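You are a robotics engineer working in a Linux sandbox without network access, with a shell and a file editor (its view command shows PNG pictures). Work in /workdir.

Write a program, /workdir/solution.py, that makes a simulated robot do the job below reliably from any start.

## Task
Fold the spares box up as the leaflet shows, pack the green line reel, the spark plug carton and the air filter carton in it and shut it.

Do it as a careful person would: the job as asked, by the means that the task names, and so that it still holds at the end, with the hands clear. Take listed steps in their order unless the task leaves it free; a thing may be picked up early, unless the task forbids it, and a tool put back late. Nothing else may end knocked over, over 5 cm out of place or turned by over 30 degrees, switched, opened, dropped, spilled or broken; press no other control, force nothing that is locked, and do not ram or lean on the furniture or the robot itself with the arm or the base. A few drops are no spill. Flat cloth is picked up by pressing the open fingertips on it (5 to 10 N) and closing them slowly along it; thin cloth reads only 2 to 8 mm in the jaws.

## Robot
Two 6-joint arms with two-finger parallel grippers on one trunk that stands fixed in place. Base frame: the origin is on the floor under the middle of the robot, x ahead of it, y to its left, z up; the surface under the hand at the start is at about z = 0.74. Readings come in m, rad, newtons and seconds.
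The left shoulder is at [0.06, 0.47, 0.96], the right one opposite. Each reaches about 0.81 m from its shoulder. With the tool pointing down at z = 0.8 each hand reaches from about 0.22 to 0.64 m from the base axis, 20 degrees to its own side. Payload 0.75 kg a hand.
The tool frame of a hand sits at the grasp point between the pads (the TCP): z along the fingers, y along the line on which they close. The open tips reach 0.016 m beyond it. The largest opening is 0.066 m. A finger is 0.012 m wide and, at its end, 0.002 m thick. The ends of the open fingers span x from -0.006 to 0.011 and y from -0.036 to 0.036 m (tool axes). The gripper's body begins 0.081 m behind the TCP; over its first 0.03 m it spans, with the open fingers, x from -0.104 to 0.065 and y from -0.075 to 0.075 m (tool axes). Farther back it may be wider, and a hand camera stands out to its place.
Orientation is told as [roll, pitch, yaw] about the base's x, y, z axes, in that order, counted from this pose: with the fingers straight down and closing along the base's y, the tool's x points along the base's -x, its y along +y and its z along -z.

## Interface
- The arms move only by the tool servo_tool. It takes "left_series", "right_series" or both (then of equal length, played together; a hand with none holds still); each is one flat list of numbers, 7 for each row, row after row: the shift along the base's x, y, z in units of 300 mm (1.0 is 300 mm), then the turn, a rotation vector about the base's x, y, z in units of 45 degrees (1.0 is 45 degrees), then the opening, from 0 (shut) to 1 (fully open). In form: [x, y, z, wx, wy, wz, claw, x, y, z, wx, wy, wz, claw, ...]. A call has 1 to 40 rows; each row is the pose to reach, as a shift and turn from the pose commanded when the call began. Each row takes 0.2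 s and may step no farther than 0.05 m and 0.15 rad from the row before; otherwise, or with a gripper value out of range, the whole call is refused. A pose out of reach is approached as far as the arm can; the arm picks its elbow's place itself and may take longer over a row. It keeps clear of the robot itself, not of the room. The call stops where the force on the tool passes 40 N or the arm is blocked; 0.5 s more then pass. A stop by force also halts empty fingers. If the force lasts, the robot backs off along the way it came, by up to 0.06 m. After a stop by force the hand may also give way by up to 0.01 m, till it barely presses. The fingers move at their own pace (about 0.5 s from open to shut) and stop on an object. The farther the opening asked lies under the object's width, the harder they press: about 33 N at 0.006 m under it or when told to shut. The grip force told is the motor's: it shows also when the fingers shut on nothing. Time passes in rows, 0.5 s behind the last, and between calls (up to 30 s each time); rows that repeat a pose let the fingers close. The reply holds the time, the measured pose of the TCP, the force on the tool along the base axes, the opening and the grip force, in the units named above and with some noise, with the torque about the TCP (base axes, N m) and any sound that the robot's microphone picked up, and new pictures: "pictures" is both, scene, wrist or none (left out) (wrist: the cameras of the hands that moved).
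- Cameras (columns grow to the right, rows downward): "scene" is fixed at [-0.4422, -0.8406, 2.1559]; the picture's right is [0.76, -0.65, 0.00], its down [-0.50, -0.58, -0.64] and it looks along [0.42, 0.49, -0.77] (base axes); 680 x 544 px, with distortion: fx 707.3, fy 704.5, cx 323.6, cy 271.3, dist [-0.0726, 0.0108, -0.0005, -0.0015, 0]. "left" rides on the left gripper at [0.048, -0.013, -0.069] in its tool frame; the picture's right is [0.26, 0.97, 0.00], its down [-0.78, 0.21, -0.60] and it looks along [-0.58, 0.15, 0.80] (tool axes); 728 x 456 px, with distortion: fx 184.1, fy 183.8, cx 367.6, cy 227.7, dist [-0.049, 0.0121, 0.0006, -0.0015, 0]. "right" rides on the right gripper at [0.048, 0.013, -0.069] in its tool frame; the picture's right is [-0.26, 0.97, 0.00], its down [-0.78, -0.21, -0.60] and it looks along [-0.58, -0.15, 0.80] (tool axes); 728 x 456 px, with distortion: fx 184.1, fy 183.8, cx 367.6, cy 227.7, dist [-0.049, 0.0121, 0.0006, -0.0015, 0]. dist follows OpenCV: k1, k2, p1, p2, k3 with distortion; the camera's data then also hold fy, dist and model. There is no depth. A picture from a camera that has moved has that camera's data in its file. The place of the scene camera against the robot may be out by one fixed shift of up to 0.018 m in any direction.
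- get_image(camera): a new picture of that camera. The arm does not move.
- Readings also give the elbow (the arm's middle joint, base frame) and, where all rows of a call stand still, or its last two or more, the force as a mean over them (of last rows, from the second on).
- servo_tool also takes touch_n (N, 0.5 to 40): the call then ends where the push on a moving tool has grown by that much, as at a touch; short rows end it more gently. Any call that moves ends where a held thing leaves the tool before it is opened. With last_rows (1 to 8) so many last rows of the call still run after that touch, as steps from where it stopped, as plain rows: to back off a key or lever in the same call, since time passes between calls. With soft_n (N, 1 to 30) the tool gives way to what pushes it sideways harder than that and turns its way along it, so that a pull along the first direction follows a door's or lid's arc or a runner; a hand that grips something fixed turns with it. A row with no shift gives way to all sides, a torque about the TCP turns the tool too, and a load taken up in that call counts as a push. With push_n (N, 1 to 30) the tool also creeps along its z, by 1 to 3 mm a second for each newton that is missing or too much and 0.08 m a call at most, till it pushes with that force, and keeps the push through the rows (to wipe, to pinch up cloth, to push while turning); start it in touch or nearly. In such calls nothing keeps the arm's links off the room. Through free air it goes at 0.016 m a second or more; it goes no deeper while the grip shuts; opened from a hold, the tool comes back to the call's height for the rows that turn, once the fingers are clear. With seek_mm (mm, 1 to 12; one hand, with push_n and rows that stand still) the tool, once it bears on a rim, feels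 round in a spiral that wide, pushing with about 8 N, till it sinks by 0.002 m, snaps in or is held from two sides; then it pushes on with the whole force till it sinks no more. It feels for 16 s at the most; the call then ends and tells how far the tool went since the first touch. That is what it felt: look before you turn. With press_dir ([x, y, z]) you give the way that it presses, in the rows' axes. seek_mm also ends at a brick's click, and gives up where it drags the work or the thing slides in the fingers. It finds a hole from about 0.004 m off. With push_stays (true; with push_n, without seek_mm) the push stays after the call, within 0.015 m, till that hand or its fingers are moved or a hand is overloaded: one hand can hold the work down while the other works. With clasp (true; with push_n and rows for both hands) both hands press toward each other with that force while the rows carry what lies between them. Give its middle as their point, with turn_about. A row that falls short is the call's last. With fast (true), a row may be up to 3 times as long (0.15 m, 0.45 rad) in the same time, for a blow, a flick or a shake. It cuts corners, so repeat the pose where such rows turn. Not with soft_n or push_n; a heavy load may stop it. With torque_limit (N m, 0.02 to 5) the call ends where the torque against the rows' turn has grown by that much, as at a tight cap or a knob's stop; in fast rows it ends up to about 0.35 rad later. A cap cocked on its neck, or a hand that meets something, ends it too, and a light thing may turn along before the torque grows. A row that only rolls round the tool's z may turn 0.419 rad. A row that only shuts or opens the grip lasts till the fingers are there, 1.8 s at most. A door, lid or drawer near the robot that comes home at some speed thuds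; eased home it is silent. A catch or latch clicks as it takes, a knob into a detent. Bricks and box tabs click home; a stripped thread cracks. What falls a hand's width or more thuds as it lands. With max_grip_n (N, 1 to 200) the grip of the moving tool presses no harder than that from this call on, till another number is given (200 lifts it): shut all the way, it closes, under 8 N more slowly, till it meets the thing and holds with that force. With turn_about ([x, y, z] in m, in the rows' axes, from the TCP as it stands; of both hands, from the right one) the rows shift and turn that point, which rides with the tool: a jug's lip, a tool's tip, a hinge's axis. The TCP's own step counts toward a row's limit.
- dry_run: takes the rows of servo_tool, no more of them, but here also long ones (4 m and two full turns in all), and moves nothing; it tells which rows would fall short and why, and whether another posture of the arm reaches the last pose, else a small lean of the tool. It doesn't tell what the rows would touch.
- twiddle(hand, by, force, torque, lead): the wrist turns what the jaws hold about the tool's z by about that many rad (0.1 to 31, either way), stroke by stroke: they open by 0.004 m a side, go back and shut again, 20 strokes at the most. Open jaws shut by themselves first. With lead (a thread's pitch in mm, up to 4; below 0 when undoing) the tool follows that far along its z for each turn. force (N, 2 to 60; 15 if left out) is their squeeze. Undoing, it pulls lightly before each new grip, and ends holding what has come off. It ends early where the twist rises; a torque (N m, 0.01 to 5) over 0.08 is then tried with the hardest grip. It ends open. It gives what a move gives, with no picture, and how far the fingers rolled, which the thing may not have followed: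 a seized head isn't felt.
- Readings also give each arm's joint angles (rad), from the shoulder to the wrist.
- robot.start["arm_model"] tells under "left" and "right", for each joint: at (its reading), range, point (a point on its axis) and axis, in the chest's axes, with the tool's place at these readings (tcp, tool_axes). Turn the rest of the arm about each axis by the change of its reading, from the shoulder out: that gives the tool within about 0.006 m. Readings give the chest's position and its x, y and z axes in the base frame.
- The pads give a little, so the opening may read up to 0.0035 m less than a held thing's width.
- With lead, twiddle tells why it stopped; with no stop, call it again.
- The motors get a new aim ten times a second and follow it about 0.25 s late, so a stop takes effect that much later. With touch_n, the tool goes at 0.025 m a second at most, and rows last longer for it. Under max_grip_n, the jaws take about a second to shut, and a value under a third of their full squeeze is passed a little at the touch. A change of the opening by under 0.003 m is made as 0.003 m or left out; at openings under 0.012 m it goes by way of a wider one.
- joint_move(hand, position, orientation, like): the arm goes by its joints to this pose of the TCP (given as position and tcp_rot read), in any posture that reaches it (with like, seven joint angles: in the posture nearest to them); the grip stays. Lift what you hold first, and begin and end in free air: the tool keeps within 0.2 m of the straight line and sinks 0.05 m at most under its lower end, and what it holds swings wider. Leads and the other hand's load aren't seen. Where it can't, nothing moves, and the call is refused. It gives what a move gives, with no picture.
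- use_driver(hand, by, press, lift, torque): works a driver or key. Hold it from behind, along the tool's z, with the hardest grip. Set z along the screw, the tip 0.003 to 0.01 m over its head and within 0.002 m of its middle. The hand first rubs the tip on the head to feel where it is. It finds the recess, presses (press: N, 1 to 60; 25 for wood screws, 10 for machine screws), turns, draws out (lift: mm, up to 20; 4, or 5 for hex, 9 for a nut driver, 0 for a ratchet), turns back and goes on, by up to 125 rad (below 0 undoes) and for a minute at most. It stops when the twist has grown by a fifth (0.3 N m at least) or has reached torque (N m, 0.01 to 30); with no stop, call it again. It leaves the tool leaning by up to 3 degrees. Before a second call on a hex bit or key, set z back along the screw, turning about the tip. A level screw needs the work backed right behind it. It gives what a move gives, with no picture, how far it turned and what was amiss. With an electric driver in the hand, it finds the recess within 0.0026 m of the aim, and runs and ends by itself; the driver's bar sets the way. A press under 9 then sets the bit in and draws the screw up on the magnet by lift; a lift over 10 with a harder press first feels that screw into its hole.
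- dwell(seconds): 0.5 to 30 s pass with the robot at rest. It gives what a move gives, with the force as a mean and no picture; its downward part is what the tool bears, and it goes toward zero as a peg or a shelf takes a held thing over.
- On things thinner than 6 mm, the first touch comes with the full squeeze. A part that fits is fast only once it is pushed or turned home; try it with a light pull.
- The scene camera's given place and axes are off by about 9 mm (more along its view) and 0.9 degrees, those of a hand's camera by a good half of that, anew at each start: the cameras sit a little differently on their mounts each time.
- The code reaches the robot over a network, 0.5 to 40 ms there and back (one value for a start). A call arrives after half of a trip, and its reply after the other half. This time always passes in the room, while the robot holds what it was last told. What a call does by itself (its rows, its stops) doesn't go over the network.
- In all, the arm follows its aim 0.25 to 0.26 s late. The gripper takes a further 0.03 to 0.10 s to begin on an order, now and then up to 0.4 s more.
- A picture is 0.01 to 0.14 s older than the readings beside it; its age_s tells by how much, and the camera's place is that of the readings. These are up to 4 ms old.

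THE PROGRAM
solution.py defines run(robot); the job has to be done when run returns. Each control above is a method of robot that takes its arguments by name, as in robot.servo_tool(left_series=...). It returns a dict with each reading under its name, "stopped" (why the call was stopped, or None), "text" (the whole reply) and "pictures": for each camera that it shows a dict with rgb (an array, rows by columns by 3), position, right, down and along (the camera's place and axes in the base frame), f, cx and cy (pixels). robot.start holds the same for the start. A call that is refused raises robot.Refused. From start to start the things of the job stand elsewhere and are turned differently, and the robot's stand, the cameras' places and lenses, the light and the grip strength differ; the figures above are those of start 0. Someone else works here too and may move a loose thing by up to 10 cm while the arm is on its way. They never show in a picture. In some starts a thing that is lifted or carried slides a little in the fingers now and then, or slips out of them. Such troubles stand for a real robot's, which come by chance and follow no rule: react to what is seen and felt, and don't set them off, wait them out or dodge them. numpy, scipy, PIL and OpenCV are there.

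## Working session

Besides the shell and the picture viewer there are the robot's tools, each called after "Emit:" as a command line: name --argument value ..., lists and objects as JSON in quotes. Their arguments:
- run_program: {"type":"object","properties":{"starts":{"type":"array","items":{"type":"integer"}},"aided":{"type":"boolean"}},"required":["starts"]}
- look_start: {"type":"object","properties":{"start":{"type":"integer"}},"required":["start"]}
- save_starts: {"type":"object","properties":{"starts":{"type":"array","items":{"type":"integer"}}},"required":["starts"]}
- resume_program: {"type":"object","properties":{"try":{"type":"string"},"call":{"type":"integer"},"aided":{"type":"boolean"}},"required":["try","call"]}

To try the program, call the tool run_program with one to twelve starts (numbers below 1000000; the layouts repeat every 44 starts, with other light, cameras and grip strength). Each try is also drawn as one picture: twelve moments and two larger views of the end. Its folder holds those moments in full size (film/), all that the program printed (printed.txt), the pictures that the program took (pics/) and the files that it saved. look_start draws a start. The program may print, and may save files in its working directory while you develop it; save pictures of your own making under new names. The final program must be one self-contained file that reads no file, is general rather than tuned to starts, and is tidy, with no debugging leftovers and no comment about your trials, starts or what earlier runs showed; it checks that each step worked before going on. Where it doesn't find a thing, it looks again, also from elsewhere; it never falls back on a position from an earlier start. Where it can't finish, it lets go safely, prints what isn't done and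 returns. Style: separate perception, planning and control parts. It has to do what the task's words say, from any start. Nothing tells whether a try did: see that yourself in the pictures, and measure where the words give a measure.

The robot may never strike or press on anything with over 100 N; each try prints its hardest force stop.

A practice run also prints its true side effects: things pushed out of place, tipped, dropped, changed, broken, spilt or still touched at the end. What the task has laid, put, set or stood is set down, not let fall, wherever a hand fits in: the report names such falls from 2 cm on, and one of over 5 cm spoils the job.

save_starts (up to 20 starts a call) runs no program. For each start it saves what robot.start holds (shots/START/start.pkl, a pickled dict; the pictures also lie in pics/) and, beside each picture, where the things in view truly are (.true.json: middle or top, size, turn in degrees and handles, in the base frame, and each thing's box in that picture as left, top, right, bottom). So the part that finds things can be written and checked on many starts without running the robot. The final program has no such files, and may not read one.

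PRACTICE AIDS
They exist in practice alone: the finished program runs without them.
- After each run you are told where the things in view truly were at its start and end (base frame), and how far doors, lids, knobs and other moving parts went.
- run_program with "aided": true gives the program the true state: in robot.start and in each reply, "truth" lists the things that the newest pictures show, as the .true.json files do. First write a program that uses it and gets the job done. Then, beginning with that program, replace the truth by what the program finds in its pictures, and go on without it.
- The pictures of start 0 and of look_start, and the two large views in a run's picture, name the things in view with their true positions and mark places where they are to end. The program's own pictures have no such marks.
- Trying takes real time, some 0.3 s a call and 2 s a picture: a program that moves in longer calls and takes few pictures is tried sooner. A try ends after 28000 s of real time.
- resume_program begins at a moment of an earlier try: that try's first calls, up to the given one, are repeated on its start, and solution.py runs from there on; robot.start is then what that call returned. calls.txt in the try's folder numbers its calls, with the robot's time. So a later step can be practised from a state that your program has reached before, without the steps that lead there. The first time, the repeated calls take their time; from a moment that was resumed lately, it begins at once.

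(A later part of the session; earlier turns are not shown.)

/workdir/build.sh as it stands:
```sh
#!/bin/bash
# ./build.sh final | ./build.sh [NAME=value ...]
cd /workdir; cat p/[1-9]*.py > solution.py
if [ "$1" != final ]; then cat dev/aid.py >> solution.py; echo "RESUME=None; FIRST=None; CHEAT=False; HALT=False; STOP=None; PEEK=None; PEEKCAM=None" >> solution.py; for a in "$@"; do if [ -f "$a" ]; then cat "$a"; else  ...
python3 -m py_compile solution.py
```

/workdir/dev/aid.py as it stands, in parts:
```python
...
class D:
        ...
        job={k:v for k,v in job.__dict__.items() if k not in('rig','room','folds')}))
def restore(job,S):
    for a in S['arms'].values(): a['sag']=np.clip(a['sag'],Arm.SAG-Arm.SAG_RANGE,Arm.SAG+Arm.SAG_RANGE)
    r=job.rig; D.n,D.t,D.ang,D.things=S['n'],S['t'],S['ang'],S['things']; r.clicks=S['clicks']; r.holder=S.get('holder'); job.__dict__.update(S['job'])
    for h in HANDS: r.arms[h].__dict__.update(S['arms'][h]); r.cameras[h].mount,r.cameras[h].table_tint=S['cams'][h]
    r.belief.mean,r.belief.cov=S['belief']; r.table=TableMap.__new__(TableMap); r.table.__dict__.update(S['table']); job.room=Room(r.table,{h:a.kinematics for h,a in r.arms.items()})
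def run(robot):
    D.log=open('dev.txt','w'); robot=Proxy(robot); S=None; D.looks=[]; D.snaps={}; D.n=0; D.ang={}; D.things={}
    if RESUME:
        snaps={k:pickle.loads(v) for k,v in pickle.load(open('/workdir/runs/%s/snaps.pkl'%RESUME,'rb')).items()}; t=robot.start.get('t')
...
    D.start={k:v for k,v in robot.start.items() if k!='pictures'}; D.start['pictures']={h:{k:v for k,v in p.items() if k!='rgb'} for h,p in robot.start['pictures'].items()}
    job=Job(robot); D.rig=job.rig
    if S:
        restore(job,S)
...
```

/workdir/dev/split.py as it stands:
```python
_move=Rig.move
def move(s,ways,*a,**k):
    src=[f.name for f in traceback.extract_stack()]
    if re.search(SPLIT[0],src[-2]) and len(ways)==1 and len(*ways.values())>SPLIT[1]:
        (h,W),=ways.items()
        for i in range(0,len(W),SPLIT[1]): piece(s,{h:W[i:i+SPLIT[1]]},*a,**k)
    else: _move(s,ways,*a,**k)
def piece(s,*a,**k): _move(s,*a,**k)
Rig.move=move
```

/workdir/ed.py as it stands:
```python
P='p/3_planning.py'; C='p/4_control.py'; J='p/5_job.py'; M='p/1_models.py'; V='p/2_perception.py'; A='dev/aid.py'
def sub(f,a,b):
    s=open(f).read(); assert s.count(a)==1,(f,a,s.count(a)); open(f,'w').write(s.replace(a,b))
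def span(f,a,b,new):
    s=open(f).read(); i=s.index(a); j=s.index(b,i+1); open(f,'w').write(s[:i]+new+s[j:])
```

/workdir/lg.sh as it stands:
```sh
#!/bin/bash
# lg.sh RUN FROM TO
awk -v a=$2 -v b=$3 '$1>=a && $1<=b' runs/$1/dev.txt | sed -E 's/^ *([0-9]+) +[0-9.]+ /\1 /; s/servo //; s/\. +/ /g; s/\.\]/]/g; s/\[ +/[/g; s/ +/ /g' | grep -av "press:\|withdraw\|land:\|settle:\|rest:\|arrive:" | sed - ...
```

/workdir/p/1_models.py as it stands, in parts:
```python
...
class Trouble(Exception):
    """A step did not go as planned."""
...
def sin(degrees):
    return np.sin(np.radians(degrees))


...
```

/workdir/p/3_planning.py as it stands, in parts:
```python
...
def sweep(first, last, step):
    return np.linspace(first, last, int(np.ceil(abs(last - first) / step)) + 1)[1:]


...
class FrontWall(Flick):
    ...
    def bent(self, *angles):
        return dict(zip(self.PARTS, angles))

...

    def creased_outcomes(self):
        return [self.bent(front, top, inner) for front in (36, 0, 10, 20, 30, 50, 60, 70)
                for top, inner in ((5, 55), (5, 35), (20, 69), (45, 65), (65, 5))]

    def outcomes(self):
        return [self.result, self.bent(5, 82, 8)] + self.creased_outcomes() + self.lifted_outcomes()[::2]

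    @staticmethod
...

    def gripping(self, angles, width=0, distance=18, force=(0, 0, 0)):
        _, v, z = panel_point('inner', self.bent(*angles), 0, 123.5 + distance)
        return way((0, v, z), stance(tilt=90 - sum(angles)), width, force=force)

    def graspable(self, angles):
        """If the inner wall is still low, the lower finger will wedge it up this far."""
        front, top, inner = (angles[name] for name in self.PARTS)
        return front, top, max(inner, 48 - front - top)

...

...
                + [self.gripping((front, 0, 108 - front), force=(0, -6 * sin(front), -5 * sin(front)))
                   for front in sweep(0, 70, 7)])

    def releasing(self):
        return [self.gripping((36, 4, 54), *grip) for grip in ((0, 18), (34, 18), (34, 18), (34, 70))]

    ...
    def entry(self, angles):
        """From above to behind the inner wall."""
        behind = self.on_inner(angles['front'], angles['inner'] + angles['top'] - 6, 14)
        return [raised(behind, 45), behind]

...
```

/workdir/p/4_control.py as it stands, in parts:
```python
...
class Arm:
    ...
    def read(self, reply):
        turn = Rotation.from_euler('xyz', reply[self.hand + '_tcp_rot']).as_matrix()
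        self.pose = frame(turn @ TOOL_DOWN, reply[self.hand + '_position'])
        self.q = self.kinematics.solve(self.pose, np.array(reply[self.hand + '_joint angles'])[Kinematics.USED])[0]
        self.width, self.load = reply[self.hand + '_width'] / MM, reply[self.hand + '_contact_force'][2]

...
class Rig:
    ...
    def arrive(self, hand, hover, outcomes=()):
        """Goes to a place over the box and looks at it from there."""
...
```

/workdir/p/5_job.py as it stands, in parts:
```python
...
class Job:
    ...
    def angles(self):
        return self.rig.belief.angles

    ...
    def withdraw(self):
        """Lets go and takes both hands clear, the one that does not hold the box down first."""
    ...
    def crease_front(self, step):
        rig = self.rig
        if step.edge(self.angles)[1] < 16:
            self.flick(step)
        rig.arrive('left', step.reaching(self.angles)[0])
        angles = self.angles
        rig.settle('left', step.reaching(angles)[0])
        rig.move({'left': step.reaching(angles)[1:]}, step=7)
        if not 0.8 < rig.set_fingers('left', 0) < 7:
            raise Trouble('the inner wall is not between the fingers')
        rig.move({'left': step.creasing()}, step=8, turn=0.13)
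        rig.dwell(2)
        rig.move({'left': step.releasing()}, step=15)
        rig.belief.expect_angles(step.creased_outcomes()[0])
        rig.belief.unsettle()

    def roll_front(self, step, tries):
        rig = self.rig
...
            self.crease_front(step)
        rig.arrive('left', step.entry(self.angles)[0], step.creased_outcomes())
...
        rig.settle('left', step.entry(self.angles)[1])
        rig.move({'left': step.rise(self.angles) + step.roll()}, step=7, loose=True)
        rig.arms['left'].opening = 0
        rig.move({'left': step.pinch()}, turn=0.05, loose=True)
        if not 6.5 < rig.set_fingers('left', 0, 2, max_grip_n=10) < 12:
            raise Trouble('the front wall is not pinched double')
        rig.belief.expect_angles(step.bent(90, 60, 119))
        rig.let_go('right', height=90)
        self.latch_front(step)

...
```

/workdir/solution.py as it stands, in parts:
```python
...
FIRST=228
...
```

```bash
cd /workdir && ./lg.sh 083_start4 570 620
```

```text
573 shut:1946 r n23 w0.0 F[-5 -5 3] tip[-2 -36 68] back=91 lid=57
574 shut:1947 l n25 w15.4 F[1 3 -3] tip[4 72 40] lid=55 flap=72
575 shut:1949 l n10 w15.3 F[-1 6 -0] tip[5 73 39] r n10 w0.0 F[-4 -8 8] tip[1 -34 71] NBE=95 FBE=94 lid=52 flap=97
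576 shut:1949 l n5 w15.4 F[-2 6 -1] tip[3 71 38] r n5 w0.0 F[-2 -5 9] tip[1 -31 67] lid=59 flap=106
577 shut:1949 l n6 w15.4 F[4 -1 -5] tip[-2 71 35] r n6 w0.0 F[-0 -3 11] tip[1 -31 62] back=90 FBE=92 lid=67 flap=102
578 shut:1949 l n6 w15.5 F[4 -3 -5] tip[-2 71 36] r n6 w0.0 F[1 -2 15] tip[0 -31 57] back=88 lid=77 flap=100
579 shut:1949 l n5 w15.5 F[2 2 -4] tip[-2 71 36] r n5 w0.0 F[3 -4 13] tip[-1 -31 52] back=87 lid=86 flap=97
580 shut:1955 l n9 w15.8 F[3 -3 -2] tip[-3 90 64] NBE=89 FBE=90 lid=95 flap=84
581 shut:1956 r n2 w0.0 F[-1 -4 12] tip[-3 -32 46] back=89 lid=94 flap=86
582 shut:1959 l n6 w0.0 F[-2 3 0] tip[-3 53 69] 
583 shut:1960 l n10 w0.0 F[-2 5 14] tip[-8 58 40] 
584 shut:1961 r n6 w0.0 F[-1 -1 -3] tip[-2 -31 104] back=87 lid=95 flap=84
585 shut:1962 l n8 w0.0 F[1 0 -3] tip[-4 53 96] 
588 dwell shut:1964>dwell:1428 
590 look lr (0.354, 0.02, 3.0, 0) err [8.9 -5.3 -0.9] inner 90/93 back 88/87 lid 88/95 flap 58/84 FFE 85/90 FBE 95/90 NFE 84/90 NBE 94/89
590 shutting the b@560 57s 0.354 0.020 3 NBE=89 back=87 lid=95 flap=84
590 END t=1007 pics=5
```

```bash
cd /workdir && cat > /tmp/e7.py <<'EOF'
exec(open('ed.py').read())
span(P,"    def creasing(self, angles):","    def releasing",'''    def creasing(self):
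        """The push keeps the narrow top strip flat on the table while the inner wall is turned up."""
        return ([self.gripping((0, 0, 48))] + [self.gripping((0, 0, inner), force=(0, 9, -15)) for inner in sweep(41, 108, 7)]
                + [self.gripping((front, 0, 108 - front), force=(0, -6 * sin(front), -5 * sin(front)))
                   for front in sweep(0, 70, 7)])

''')
sub(J,"step.creasing(angles)","step.creasing()")
sub(P,"((5, 58), (5, 35), (20, 69), (45, 65))","((5, 55), (5, 35), (20, 69), (45, 65), (65, 5))")
sub(P,"for front in (40, 0, 10,","for front in (36, 0, 10,")
sub(P,"[self.result, self.bent(0, 80, 10)] +","[self.result, self.bent(5, 82, 8)] +")
sub(P,"self.gripping((42, 4, 56), *grip)","self.gripping((36, 4, 54), *grip)")
sub(J,"""        if self.angles['front'] < 22 or self.angles['inner'] < 42:
            self.crease_front(step)
        rig.arrive('left', step.entry(self.angles)[0], step.creased_outcomes())
""","""        if not step.is_creased(self.angles):
            self.crease_front(step)
        rig.arrive('left', step.entry(self.angles)[0], step.creased_outcomes())
        if not step.is_creased(self.angles):
            raise Trouble('the front wall is not creased')
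""")
sub(P,"    def gripping(self, angles","""    @staticmethod
    def is_creased(angles):
        return angles['front'] > 16 and angles['inner'] > 28

    def gripping(self, angles""")
sub(A,"""first=min(snaps,key=lambda k:abs(snaps[k]['t']-t)) if t is not None else FIRST; S=snaps[first]; print('resumed',first,S['t'],t); robot.start=S['start']""",
"""first=max((k for k in snaps if snaps[k]['t']<t+.4 and k[0]!='end'),key=lambda k:snaps[k]['t']); S=snaps[first]; print('resumed',first,S['t'],t); now=robot.start; robot.start=S['start']""")
sub(A,"""    if S: restore(job,S)
""","""    if S:
        restore(job,S)
        if t>S['t']+.5:
            first=first[0],1; D.n=FIRST or D.n
            for a in job.rig.arms.values(): a.read(now); a.command,a.aim,a.astray,a.opening=a.pose,a.q,True,min(a.width,66)
            job.withdraw()
""")
EOF
python3 /tmp/e7.py; ./build.sh HALT=True FIRST=228 "RESUME='080_start2'" "STOP='back ear'" dev/split.py "SPLIT=('crease_front|roll_front',4)"
```

```text
(no output)
```

Emit:
resume_program --try "080_start2" --call 228 --aided true

```text
start 2: the program ran to its end; ended at 490 s after 65 calls; force stops 0; side effects: none; picture: runs/084_start2/film.png
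truly, at the start (base frame, m): spares box middle [0.462, -0.161, 0.741], turned -167.0 degrees; green line reel middle [0.348, 0.187, 0.749], turned -109.0 degrees; spares box inside top [0.462, -0.163, 0.743], turned -167.0 degrees; spark plug carton middle [0.457, 0.196, 0.749], turned -71.0 degrees; air filter carton middle [0.529, 0.2, 0.748], turned -83.0 degrees; spares box inner wall middle [0.43, -0.019, 0.741], turned to 0.0 degrees (shut 90.0, open 0.0); spares box wall top middle [0.435, -0.044, 0.741], turned to -0.0 degrees (shut 90.0, open 0.0); spares box right front ear middle [0.339, -0.09, 0.741], turned to -0.0 degrees (shut 90.0, open 0.0); spares box front wall middle [0.441, -0.069, 0.741], turned to -0.0 degrees (shut 90.0, open 0.0); spares box right side middle [0.36, -0.184, 0.741], turned to 0.0 degrees (shut 90.0, open 0.0); spares box left front ear middle [0.542, -0.044, 0.741], turned to -0.0 degrees (shut 90.0, open 0.0); spares box right back ear middle [0.381, -0.275, 0.741], turned to 0.0 degrees (shut 90.0, open 0.0); spares box back wall middle [0.482, -0.253, 0.741], turned to -0.0 degrees (shut 90.0, open 0.0); spares box left side middle [0.563, -0.139, 0.741], turned to 0.0 degrees (shut 90.0, open 0.0); spares box right lid wing middle [0.41, -0.364, 0.741], turned to 0.0 degrees (shut 90.0, open 0.0)
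truly, at the end (base frame, m): spares box middle [0.352, -0.014, 0.742], turned -178.0 degrees; green line reel middle [0.318, 0.256, 0.749], turned -109.0 degrees; spares box inside top [0.352, -0.015, 0.743], turned -178.0 degrees; spark plug carton middle [0.408, 0.256, 0.749], turned -71.0 degrees; air filter carton middle [0.497, 0.258, 0.748], turned -85.0 degrees; spares box wall top middle [0.349, 0.055, 0.787], turned to 89.4 degrees (shut 90.0, open 0.0); spares box lid middle [0.358, -0.197, 0.742], turned to 0.0 degrees (shut 90.0, open 0.0); spares box lid flap middle [0.361, -0.281, 0.742], turned to 0.1 degrees (shut 90.0, open 0.0); spares box front wall middle [0.349, 0.058, 0.764], turned to 89.3 degrees (shut 90.0, open 0.0); spares box inner wall middle [0.349, 0.051, 0.764], turned to 89.7 degrees (shut 90.0, open 0.0); spares box right front ear middle [0.296, 0.053, 0.764], turned to 89.6 degrees (shut 90.0, open 0.0); spares box right lid wing middle [0.264, -0.203, 0.742], turned to 0.1 degrees (shut 90.0, open 0.0); spares box left lid wing middle [0.452, -0.196, 0.742], turned to 0.1 degrees (shut 90.0, open 0.0); spares box right back ear middle [0.269, -0.11, 0.764], turned to -9.2 degrees (shut 90.0, open 0.0); spares box left back ear middle [0.436, -0.104, 0.764], turned to 0.5 degrees (shut 90.0, open 0.0); spares box back wall middle [0.355, -0.108, 0.742], turned to -0.0 degrees (shut 90.0, open 0.0)
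truly, parts that move: spares box inner wall turns from 90 (shut) to 0 (open) degrees: 0 at the start, 0 to 119.8 on the way, 89.7 at the end; spares box wall top turns from 90 (shut) to 0 (open) degrees: -0 at the start, -0 to 90 on the way, 89.4 at the end; spares box right front ear turns from 90 (shut) to 0 (open) degrees: -0 at the start, -0 to 90.7 on the way, 89.6 at the end; spares box front wall turns from 90 (shut) to 0 (open) degrees: -0 at the start, -0.1 to 90.6 on the way, 89.3 at the end; spares box right side turns from 90 (shut) to 0 (open) degrees: 0 at the start, 0 to 89.3 on the way, 89.3 at the end; spares box left front ear turns from 90 (shut) to 0 (open) degrees: -0 at the start, -0 to 90.7 on the way, 89.6 at the end; spares box right back ear turns from 90 (shut) to 0 (open) degrees: 0 at the start, -9.2 to 0 on the way, -9.2 at the end; spares box back wall turns from 90 (shut) to 0 (open) degrees: -0 at the start, -0.6 to 0.1 on the way, -0 at the end
resumed ('folding the front', 0) 363.0 390.6
240 off [ 7. -4. -1.] inner 20/4 top 6/22
263 off [ 7. -5. -1.] inner 55/39 top 5/23
281 heard click, click
293 front@236 87s 0.352 -0.014 2 inner=90 top=89 NFE=90 front=89 NS=89 FFE=90 FS=89
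293 END t=489 pics=8
```

```bash
cd /workdir && ./lg.sh 084_start2 228 320
```

```text
236 == folding the front 0
240 look lr (0.351, -0.015, 2.0, 0) err [6.8 -3.8 -0.7] front 2/0 top 6/22 inner 20/4
240 off [7 -4 -1] inner 20/4 top 6/22
242 look r (0.351, -0.015, 2.0, 0) err [6.6 -3.7 -0.7] inner 20/4
250 look l (0.352, -0.013, 2.0, 0) err [7.4 -4.2 -1 ] front 3/0 top 6/22 inner 18/4
252 roll_front:1875>crease_front:1863 l n8 w29.9 F[-3 2 3] tip[1 135 18] inner=5
253 crease_front:1864>set_fingers:1505 l n3 w1.8 F[-2 -0 1] tip[1 133 19] inner=13 top=32 front=2
254 crease_front:1866>piece:2110 l n11 w2.9 F[3 -11 6] tip[1 132 19] inner=20 top=34 front=-0
255 crease_front:1866>piece:2110 l n9 w2.2 F[-3 -4 18] tip[1 124 21] inner=59 top=24
256 crease_front:1866>piece:2110 l n7 w1.8 F[0 2 -2] tip[-0 116 25] inner=69 top=33 front=5
257 crease_front:1866>piece:2110 l n4 w1.8 F[-0 6 -2] tip[-0 111 40] inner=53 front=22
258 crease_front:1866>piece:2110 l n4 w1.8 F[-4 12 4] tip[-0 92 61] inner=28 top=26 front=56
259 crease_front:1866>piece:2110 l n1 w1.8 F[-3 11 5] tip[0 86 64] inner=23 top=23 front=64
260 dwell nt:1875>crease_front:1867>dwell:1432 front=64
261 roll_front:1875>crease_front:1868 l n9 w33.8 F[-0 0 -2] tip[-1 107 98] inner=39 front=33
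263 look l (0.352, -0.013, 2.0, 0) err [7 -5.1 -1.1] front 36/33 top 5/23 inner 55/39
263 off [7 -5 -1] inner 55/39 top 5/23
267 roll_front:1880>piece:2110 l n5 w32.8 F[-4 4 1] tip[42 111 53] inner=46 top=27 front=49
268 roll_front:1880>piece:2110 l n6 w59.8 F[-5 5 2] tip[43 90 50] inner=57 top=34 front=63
269 roll_front:1880>piece:2110 l n9 w38.2 F[-4 5 7] tip[44 59 32] inner=75 top=42 NFE=89 front=87 FFE=90 FS=83
270 roll_front:1880>piece:2110 l n3 w27.0 F[-4 5 12] tip[45 61 28] inner=99 top=40 front=88 NS=84 FS=84
271 roll_front:1882>piece:2110 l n11 w8.6 F[-4 4 17] tip[44 68 22] inner=120 top=60 NFE=90 front=90 NS=88 FFE=90 FS=88
272 roll_front:1882>piece:2110 l n2 w7.9 F[-5 6 14] tip[44 68 22] 
273 roll_front:1883>set_fingers:1505 l n2 w8.6 F[-4 6 15] tip[44 68 22] 
274 roll_front:1886>let_go:1539 r n8 w59.8 F[-1 0 -2] tip[-2 -46 93] 
276 look r (0.351, -0.014, 2.0, 0) err [8.9 -2.8 -1.2] FS 84/88 FFE 87/90 NFE 86/90
279 roll_front:1887>latch_front:1901 r n6 w0.0 F[-2 -3 18] tip[-57 65 48] inner=116 top=63
280 roll_front:1887>latch_front:1901 r n3 w0.0 F[-2 -2 19] tip[-55 65 48] inner=111 top=69
281 roll_front:1887>latch_front:1901 r n3 w0.0 F[-1 1 22] tip[-56 65 47] click, click inner=99 top=81
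281 heard click, click
282 latch_front:1902>set_fingers:1505 l n3 w23.8 F[-0 -1 2] tip[39 67 10] inner=98
283 roll_front:1887>latch_front:1905 r n3 w0.0 F[-1 -1 22] tip[-56 63 46] inner=96 top=83 NFE=91 front=91 FFE=91
284 roll_front:1887>latch_front:1905 r n3 w0.0 F[-2 2 24] tip[-56 64 46] inner=94 top=85
285 roll_front:1887>latch_front:1905 r n3 w0.0 F[1 5 27] tip[-56 64 46] inner=90 top=90
286 roll_front:1887>latch_front:1906 r n7 w0.0 F[1 0 -3] tip[-56 66 85] NFE=90 front=89 FFE=90
288 latch_front:1908>lift:1550 l n5 w23.8 F[-0 0 -2] tip[34 70 66] 
289 joint latch_front:1908>lift:1552>jump:1513 l n0 w23.8 F[1 -0 -0] tip[34 70 66] 
293 look lr (0.352, -0.014, 2.0, 0) err [6.7 -4.4 -0.9] front 90/89 top 90/89 inner 90/90 NFE 85/90
293 front@236 87s 0.352 -0.014 2 inner=90 top=89 NFE=90 front=89 NS=89 FFE=90 FS=89
293 == folding the far back ear 0
293 END t=489 pics=8
```

```bash
cd /workdir && wc -l p/*.py && cat build.sh
```

```text
  287 p/1_models.py
  479 p/2_perception.py
  556 p/3_planning.py
  253 p/4_control.py
  401 p/5_job.py
 1976 total
#!/bin/bash
# ./build.sh final | ./build.sh [NAME=value ...]
cd /workdir; cat p/[1-9]*.py > solution.py
if [ "$1" != final ]; then cat dev/aid.py >> solution.py; echo "RESUME=None; FIRST=None; CHEAT=False; HALT=False; STOP=None; PEEK=None; PEEKCAM=None" >> solution.py; for a in "$@"; do if [ -f "$a" ]; then cat "$a"; else echo "$a"; fi >> solution.py; done; fi
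python3 -m py_compile solution.py
```

```bash
cd /workdir && cat p/1_models.py
```

```text
"""Folds the spares box, packs the three spares in it and shuts it.

The box frame has u across the box, v towards its front wall and z up. Figures that describe the box are in
mm and degrees, frames and everything in the robot's base frame in m and rad.
"""
import re
from collections import namedtuple

import cv2
import numpy as np
from scipy.optimize import least_squares
from scipy.spatial.transform import Rotation

# ======================================================================================================
# Models: geometry, the blank, the spares and the arms
# ======================================================================================================

MM = 1e-3
UP = np.array([0., 0., 1.])
TABLE = 0.74
HANDS = ('left', 'right')
OWN_SIDE = {'left': 1, 'right': -1}
OTHER = {'left': 'right', 'right': 'left'}


class Trouble(Exception):
    """A step did not go as planned."""


class Slipped(Trouble):
    """A move ended because something left the fingers."""


def vec(*values):
    return np.array(values, float)


def unit(v):
    return v / np.linalg.norm(v)


def sin(degrees):
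    return np.sin(np.radians(degrees))


def cos(degrees):
    return np.cos(np.radians(degrees))


def rot(rotation_vector):
    return cv2.Rodrigues(np.asarray(rotation_vector, float))[0]


def rotvec(matrix):
    return Rotation.from_matrix(matrix).as_rotvec()


def frame(rotation=np.eye(3), origin=(0, 0, 0)):
    out = np.eye(4)
    out[:3, :3], out[:3, 3] = rotation, origin
    return out


def level_frame(x, y, yaw, z):
    return frame(rot(UP * yaw), (x, y, z))


def apply(transform, points):
    return np.asarray(points, float) @ transform[:3, :3].T + transform[:3, 3]


def inverse(transform):
    return frame(transform[:3, :3].T, -transform[:3, :3].T @ transform[:3, 3])


def turn_about(point, rotation_vector):
    rotation = rot(rotation_vector)
    return frame(rotation, point - rotation @ point)


def mix(a, b, share):
    return a + (b - a) * share


def between(a, b, share):
    turn = rotvec(b[:3, :3] @ a[:3, :3].T)
    return frame(rot(turn * share) @ a[:3, :3], mix(a[:3, 3], b[:3, 3], share))


def gap(a, b):
    """Distance and angle between two frames."""
    return np.linalg.norm(b[:3, 3] - a[:3, 3]), np.linalg.norm(rotvec(b[:3, :3] @ a[:3, :3].T))


def placed(places, points):
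    """Where level points come to lie at each of many places (x, y, yaw): places by points by 2."""
    c, s = np.cos(places[:, 2:]), np.sin(places[:, 2:])
    u, v = points[:, 0], points[:, 1]
    return np.stack([places[:, :1] + c * u - s * v, places[:, 1:2] + s * u + c * v], -1)


def grid(*axes):
    return np.stack(np.meshgrid(*axes, indexing='ij'), -1).reshape(-1, len(axes))


CARD = 2.7
FACE = CARD / 2
Panel = namedtuple('Panel', 'parent crease away outline')


def blank_panels():
    """The flat blank; each panel hangs on its parent by a crease through a point, and extends away from it."""
    def whole(half):
        return half + [(-u, v) for u, v in reversed(half)]

    panels = {
        'base': Panel(None, None, None, whole([(81.5, -71.6), (81.5, 71.6)])),
        'front': Panel('base', (0, 71.6), (0, 1), whole([(83, 71.6), (83, 115.5), (79, 115.5), (79, 116.5)])),
        'top': Panel('front', (0, 116.5), (0, 1), whole([(79, 116.5), (79, 123.5)])),
        'inner': Panel('top', (0, 123.5), (0, 1), whole(
            [(79, 123.5), (76.5, 165), (62, 165), (60.5, 168), (30.5, 168), (29, 165)])),
        'back': Panel('base', (0, -71.6), (0, -1), whole([(83, -116.5), (83, -71.6)])),
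        'lid': Panel('back', (0, -116.5), (0, -1), whole([(79, -249.5), (79, -243), (77, -243), (77, -116.5)])),
        'flap': Panel('lid', (0, -249.5), (0, -1), whole([(61.5, -286.3), (73, -249.5)])),
    }
    for word, s in (('far', 1), ('near', -1)):
        for name, parent, crease, away, outline in (
                ('side', 'base', (81.5, 0), (1, 0), [(81.5, -68.3), (127, -68.3), (127, 68.3), (81.5, 68.3)]),
                ('front ear', word + ' side', (0, 68.3), (0, 1),
                 [(85, 68.3), (126, 68.3), (126, 106), (116, 126.3), (85, 126.3)]),
                ('back ear', word + ' side', (0, -68.3), (0, -1),
                 [(85, -120.3), (116, -120.3), (126, -100), (126, -68.3), (85, -68.3)]),
                ('wing', 'lid', (77, 0), (1, 0),
                 [(77, -243), (115, -228), (115, -162), (107.5, -147), (98.5, -135), (88, -126), (77, -122)])):
            panels[f'{word} {name}'] = Panel(parent, (s * crease[0], crease[1]), (s * away[0], away[1]),
                                             [(s * u, v) for u, v in outline][::s])
    return panels


PANELS = blank_panels()
CREASES = list(PANELS)[1:]


def panel_frames(angles):
    """For each panel, the frame that takes its flat coordinates into the box frame at these crease angles."""
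    frames = {'base': np.eye(4)}
    for name in CREASES:
        parent, crease, away, _ = PANELS[name]
        axis = vec(away[1], -away[0], 0) * np.radians(angles.get(name, 0))
        frames[name] = frames[parent] @ turn_about(vec(*crease, 0) * MM, axis)
    return frames


def panel_point(name, angles, u, v, height=0):
    return apply(panel_frames(angles)[name], vec(u, v, height) * MM) / MM


def hangs_on(name, creases):
    return name is not None and (name in creases or hangs_on(PANELS[name].parent, creases))


def outline_samples(spacing=4.):
    """Points along every panel's outline (flat), the outline's direction there and the panel's index."""
    points, along, owner = [], [], []
    for index, panel in enumerate(PANELS.values()):
        corners = np.array(panel.outline, float)
        for a, b in zip(corners, np.roll(corners, -1, 0)):
            count = int(np.linalg.norm(b - a) / spacing)
            points += [[*(a + (b - a) * (k + .5) / count), 0] for k in range(count)]
            along += [[*unit(b - a), 0]] * count
            owner += [index] * count
    return np.array(points) * MM, np.array(along), np.array(owner)


OUTLINE, OUTLINE_ALONG, OUTLINE_OWNER = outline_samples()


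def folded(angles, points=OUTLINE, owner=OUTLINE_OWNER):
    """Flat points of the given panels, in the box frame at these crease angles."""
    frames = np.array(list(panel_frames(angles).values()))[owner]
    return np.einsum('nij,nj->ni', frames[:, :3, :3], points) + frames[:, :3, 3]


REEL, PLUG, FILTER = 'green line reel', 'spark plug carton', 'air filter carton'
SIZES = {REEL: (48, 48, 18), PLUG: (66, 19, 19), FILTER: (50, 38, 17)}


def spare_corners(name):
    """Corners of a spare's hull, about the middle of its underside."""
    length, width, height = np.array(SIZES[name]) * MM
    if name == REEL:
        rim = np.c_[cos(np.arange(0, 360, 15)), sin(np.arange(0, 360, 15))] * length / 2
    else:
        rim = grid((-length / 2, length / 2), (-width / 2, width / 2))
    return np.array([(*point, z) for z in (0, height) for point in rim])


TOOL_DOWN = np.diag([-1., 1., -1.])
TIP = vec(4.2, 0, 16) * MM
WRIST = vec(0, 0, -207) * MM
FULL_OPENING = 66


class Kinematics:
    """One arm's six turning joints, from the model that the robot tells."""

    USED = [0, 1, 3, 4, 5, 6]
    STIFFNESS = vec(90, 330, 230, 50, 120, 10)

    def __init__(self, start, hand):
        model = start['arm_model'][hand]
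        chest = frame(np.array(start['chest axes'], float).T, start['chest position'])
        self.home = np.array(model['at'], float)[self.USED]
        self.limits = np.array(model['range'], float)[self.USED]
        self.points = apply(chest, np.array(model['point'], float)[self.USED])
        self.axes = np.array([chest[:3, :3] @ unit(np.array(model['axis'][i], float)) for i in self.USED])
        u, _, vt = np.linalg.svd(np.array(model['tool_axes'], float).T)
        self.tool = chest @ frame(u @ vt, model['tcp'])
        self.roll_sense = np.sign(self.axes[5] @ self.tool[:3, 2])
        self.shoulder = vec(*self.points[0, :2], self.points[1, 2])

    def chain(self, q):
        """The tool's pose, and each joint's point and axis."""
        place, points, axes = np.eye(4), [], []
        for point, axis, change in zip(self.points, self.axes, q - self.home):
            points.append(apply(place, point))
            axes.append(place[:3, :3] @ axis)
            place = place @ turn_about(point, axis * change)
        return place @ self.tool, np.array(points), np.array(axes)

    def forward(self, q):
        return self.chain(q)[0]

    def jacobian(self, q, point=(0, 0, 0)):
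        pose, points, axes = self.chain(q)
        return pose, np.r_[np.cross(axes, apply(pose, point) - points).T, axes.T]

    def solve(self, target, q):
        """Joint angles near q for the pose, and the distance by which they miss it."""
        for _ in range(40):
            pose, jacobian = self.jacobian(q)
            error = np.r_[target[:3, 3] - pose[:3, 3], rotvec(target[:3, :3] @ pose[:3, :3].T)]
            if np.abs(error).max() < 1e-5:
                break
            step = np.linalg.solve(jacobian.T @ jacobian + 1e-5 * np.eye(6), jacobian.T @ error)
            q = np.clip(q + step / max(1., np.abs(step).max() / 0.4), *self.limits.T)
        return q, np.linalg.norm(error[:3]) + 0.1 * np.linalg.norm(error[3:])

    def posture(self, target, q):
        """Like solve, for a pose that may be turned far about the fingers' axis."""
        across = target[:3, :3].T @ self.forward(q)[:3, :3]
        roll = np.arctan2(across[1, 0] - across[0, 1], across[0, 0] + across[1, 1]) - self.roll_sense * q[5]
        q = self.solve(target @ frame(rot(UP * roll)), np.r_[q[:5], 0])[0]
        q[5] = (q[5] - self.roll_sense * roll + np.pi) % (2 * np.pi) - np.pi
        return self.solve(target, np.clip(q, *self.limits.T))

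    def wind_up(self, q, force):
        """How far the soft joints must be aimed beyond q for the fingertips to push with this force."""
        return self.jacobian(q, TIP)[1][:3].T @ force / self.STIFFNESS

    def push(self, q, aim):
        """The force with which the fingertips push when the joints stay short of their aim."""
        return np.linalg.lstsq(np.array([self.wind_up(q, axis) for axis in np.eye(3)]).T, aim - q, rcond=None)[0]


FINGER_SPHERES = 10


def hand_spheres(pose, width):
    """The hand's bulk as rows of x, y, z and radius, the fingers first."""
    spheres = [(x, s * (width / 2 + y), z, r) for x, y, z, r in
               ((4, 1, 13, 3), (4, 4, 0, 7), (2, 8, -20, 12), (0, 13, -42, 17), (0, 14, -65, 18)) for s in (1, -1)]
    spheres += [(x, s * y, -95, r) for x, y, r in ((0, 60, 20), (15, 32, 18), (-15, 32, 18)) for s in (1, -1)]
    spheres += [(18, 0, -95, 18), (-18, 0, -95, 18), (55, 0, -78, 18), (-45, 0, -125, 15), (-80, 0, -122, 30),
                (0, 0, -130, 32), (0, 0, -170, 30), (0, 0, -207, 32)]
    spheres = np.array(spheres) * MM
    return np.c_[apply(pose, spheres[:, :3]), spheres[:, 3]]


def arm_spheres(kinematics, q, width):
    pose, points, _ = kinematics.chain(q)
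    forearm = points[4] + np.linspace(0.12, 1, 7)[:, None] * (points[2] - points[4])
    return np.r_[hand_spheres(pose, width), np.c_[forearm, np.full(7, 0.028)]]


def clearance(a, b):
    return (np.linalg.norm(a[:, None, :3] - b[:, :3], axis=2) - a[:, None, 3] - b[:, 3]).min()
```

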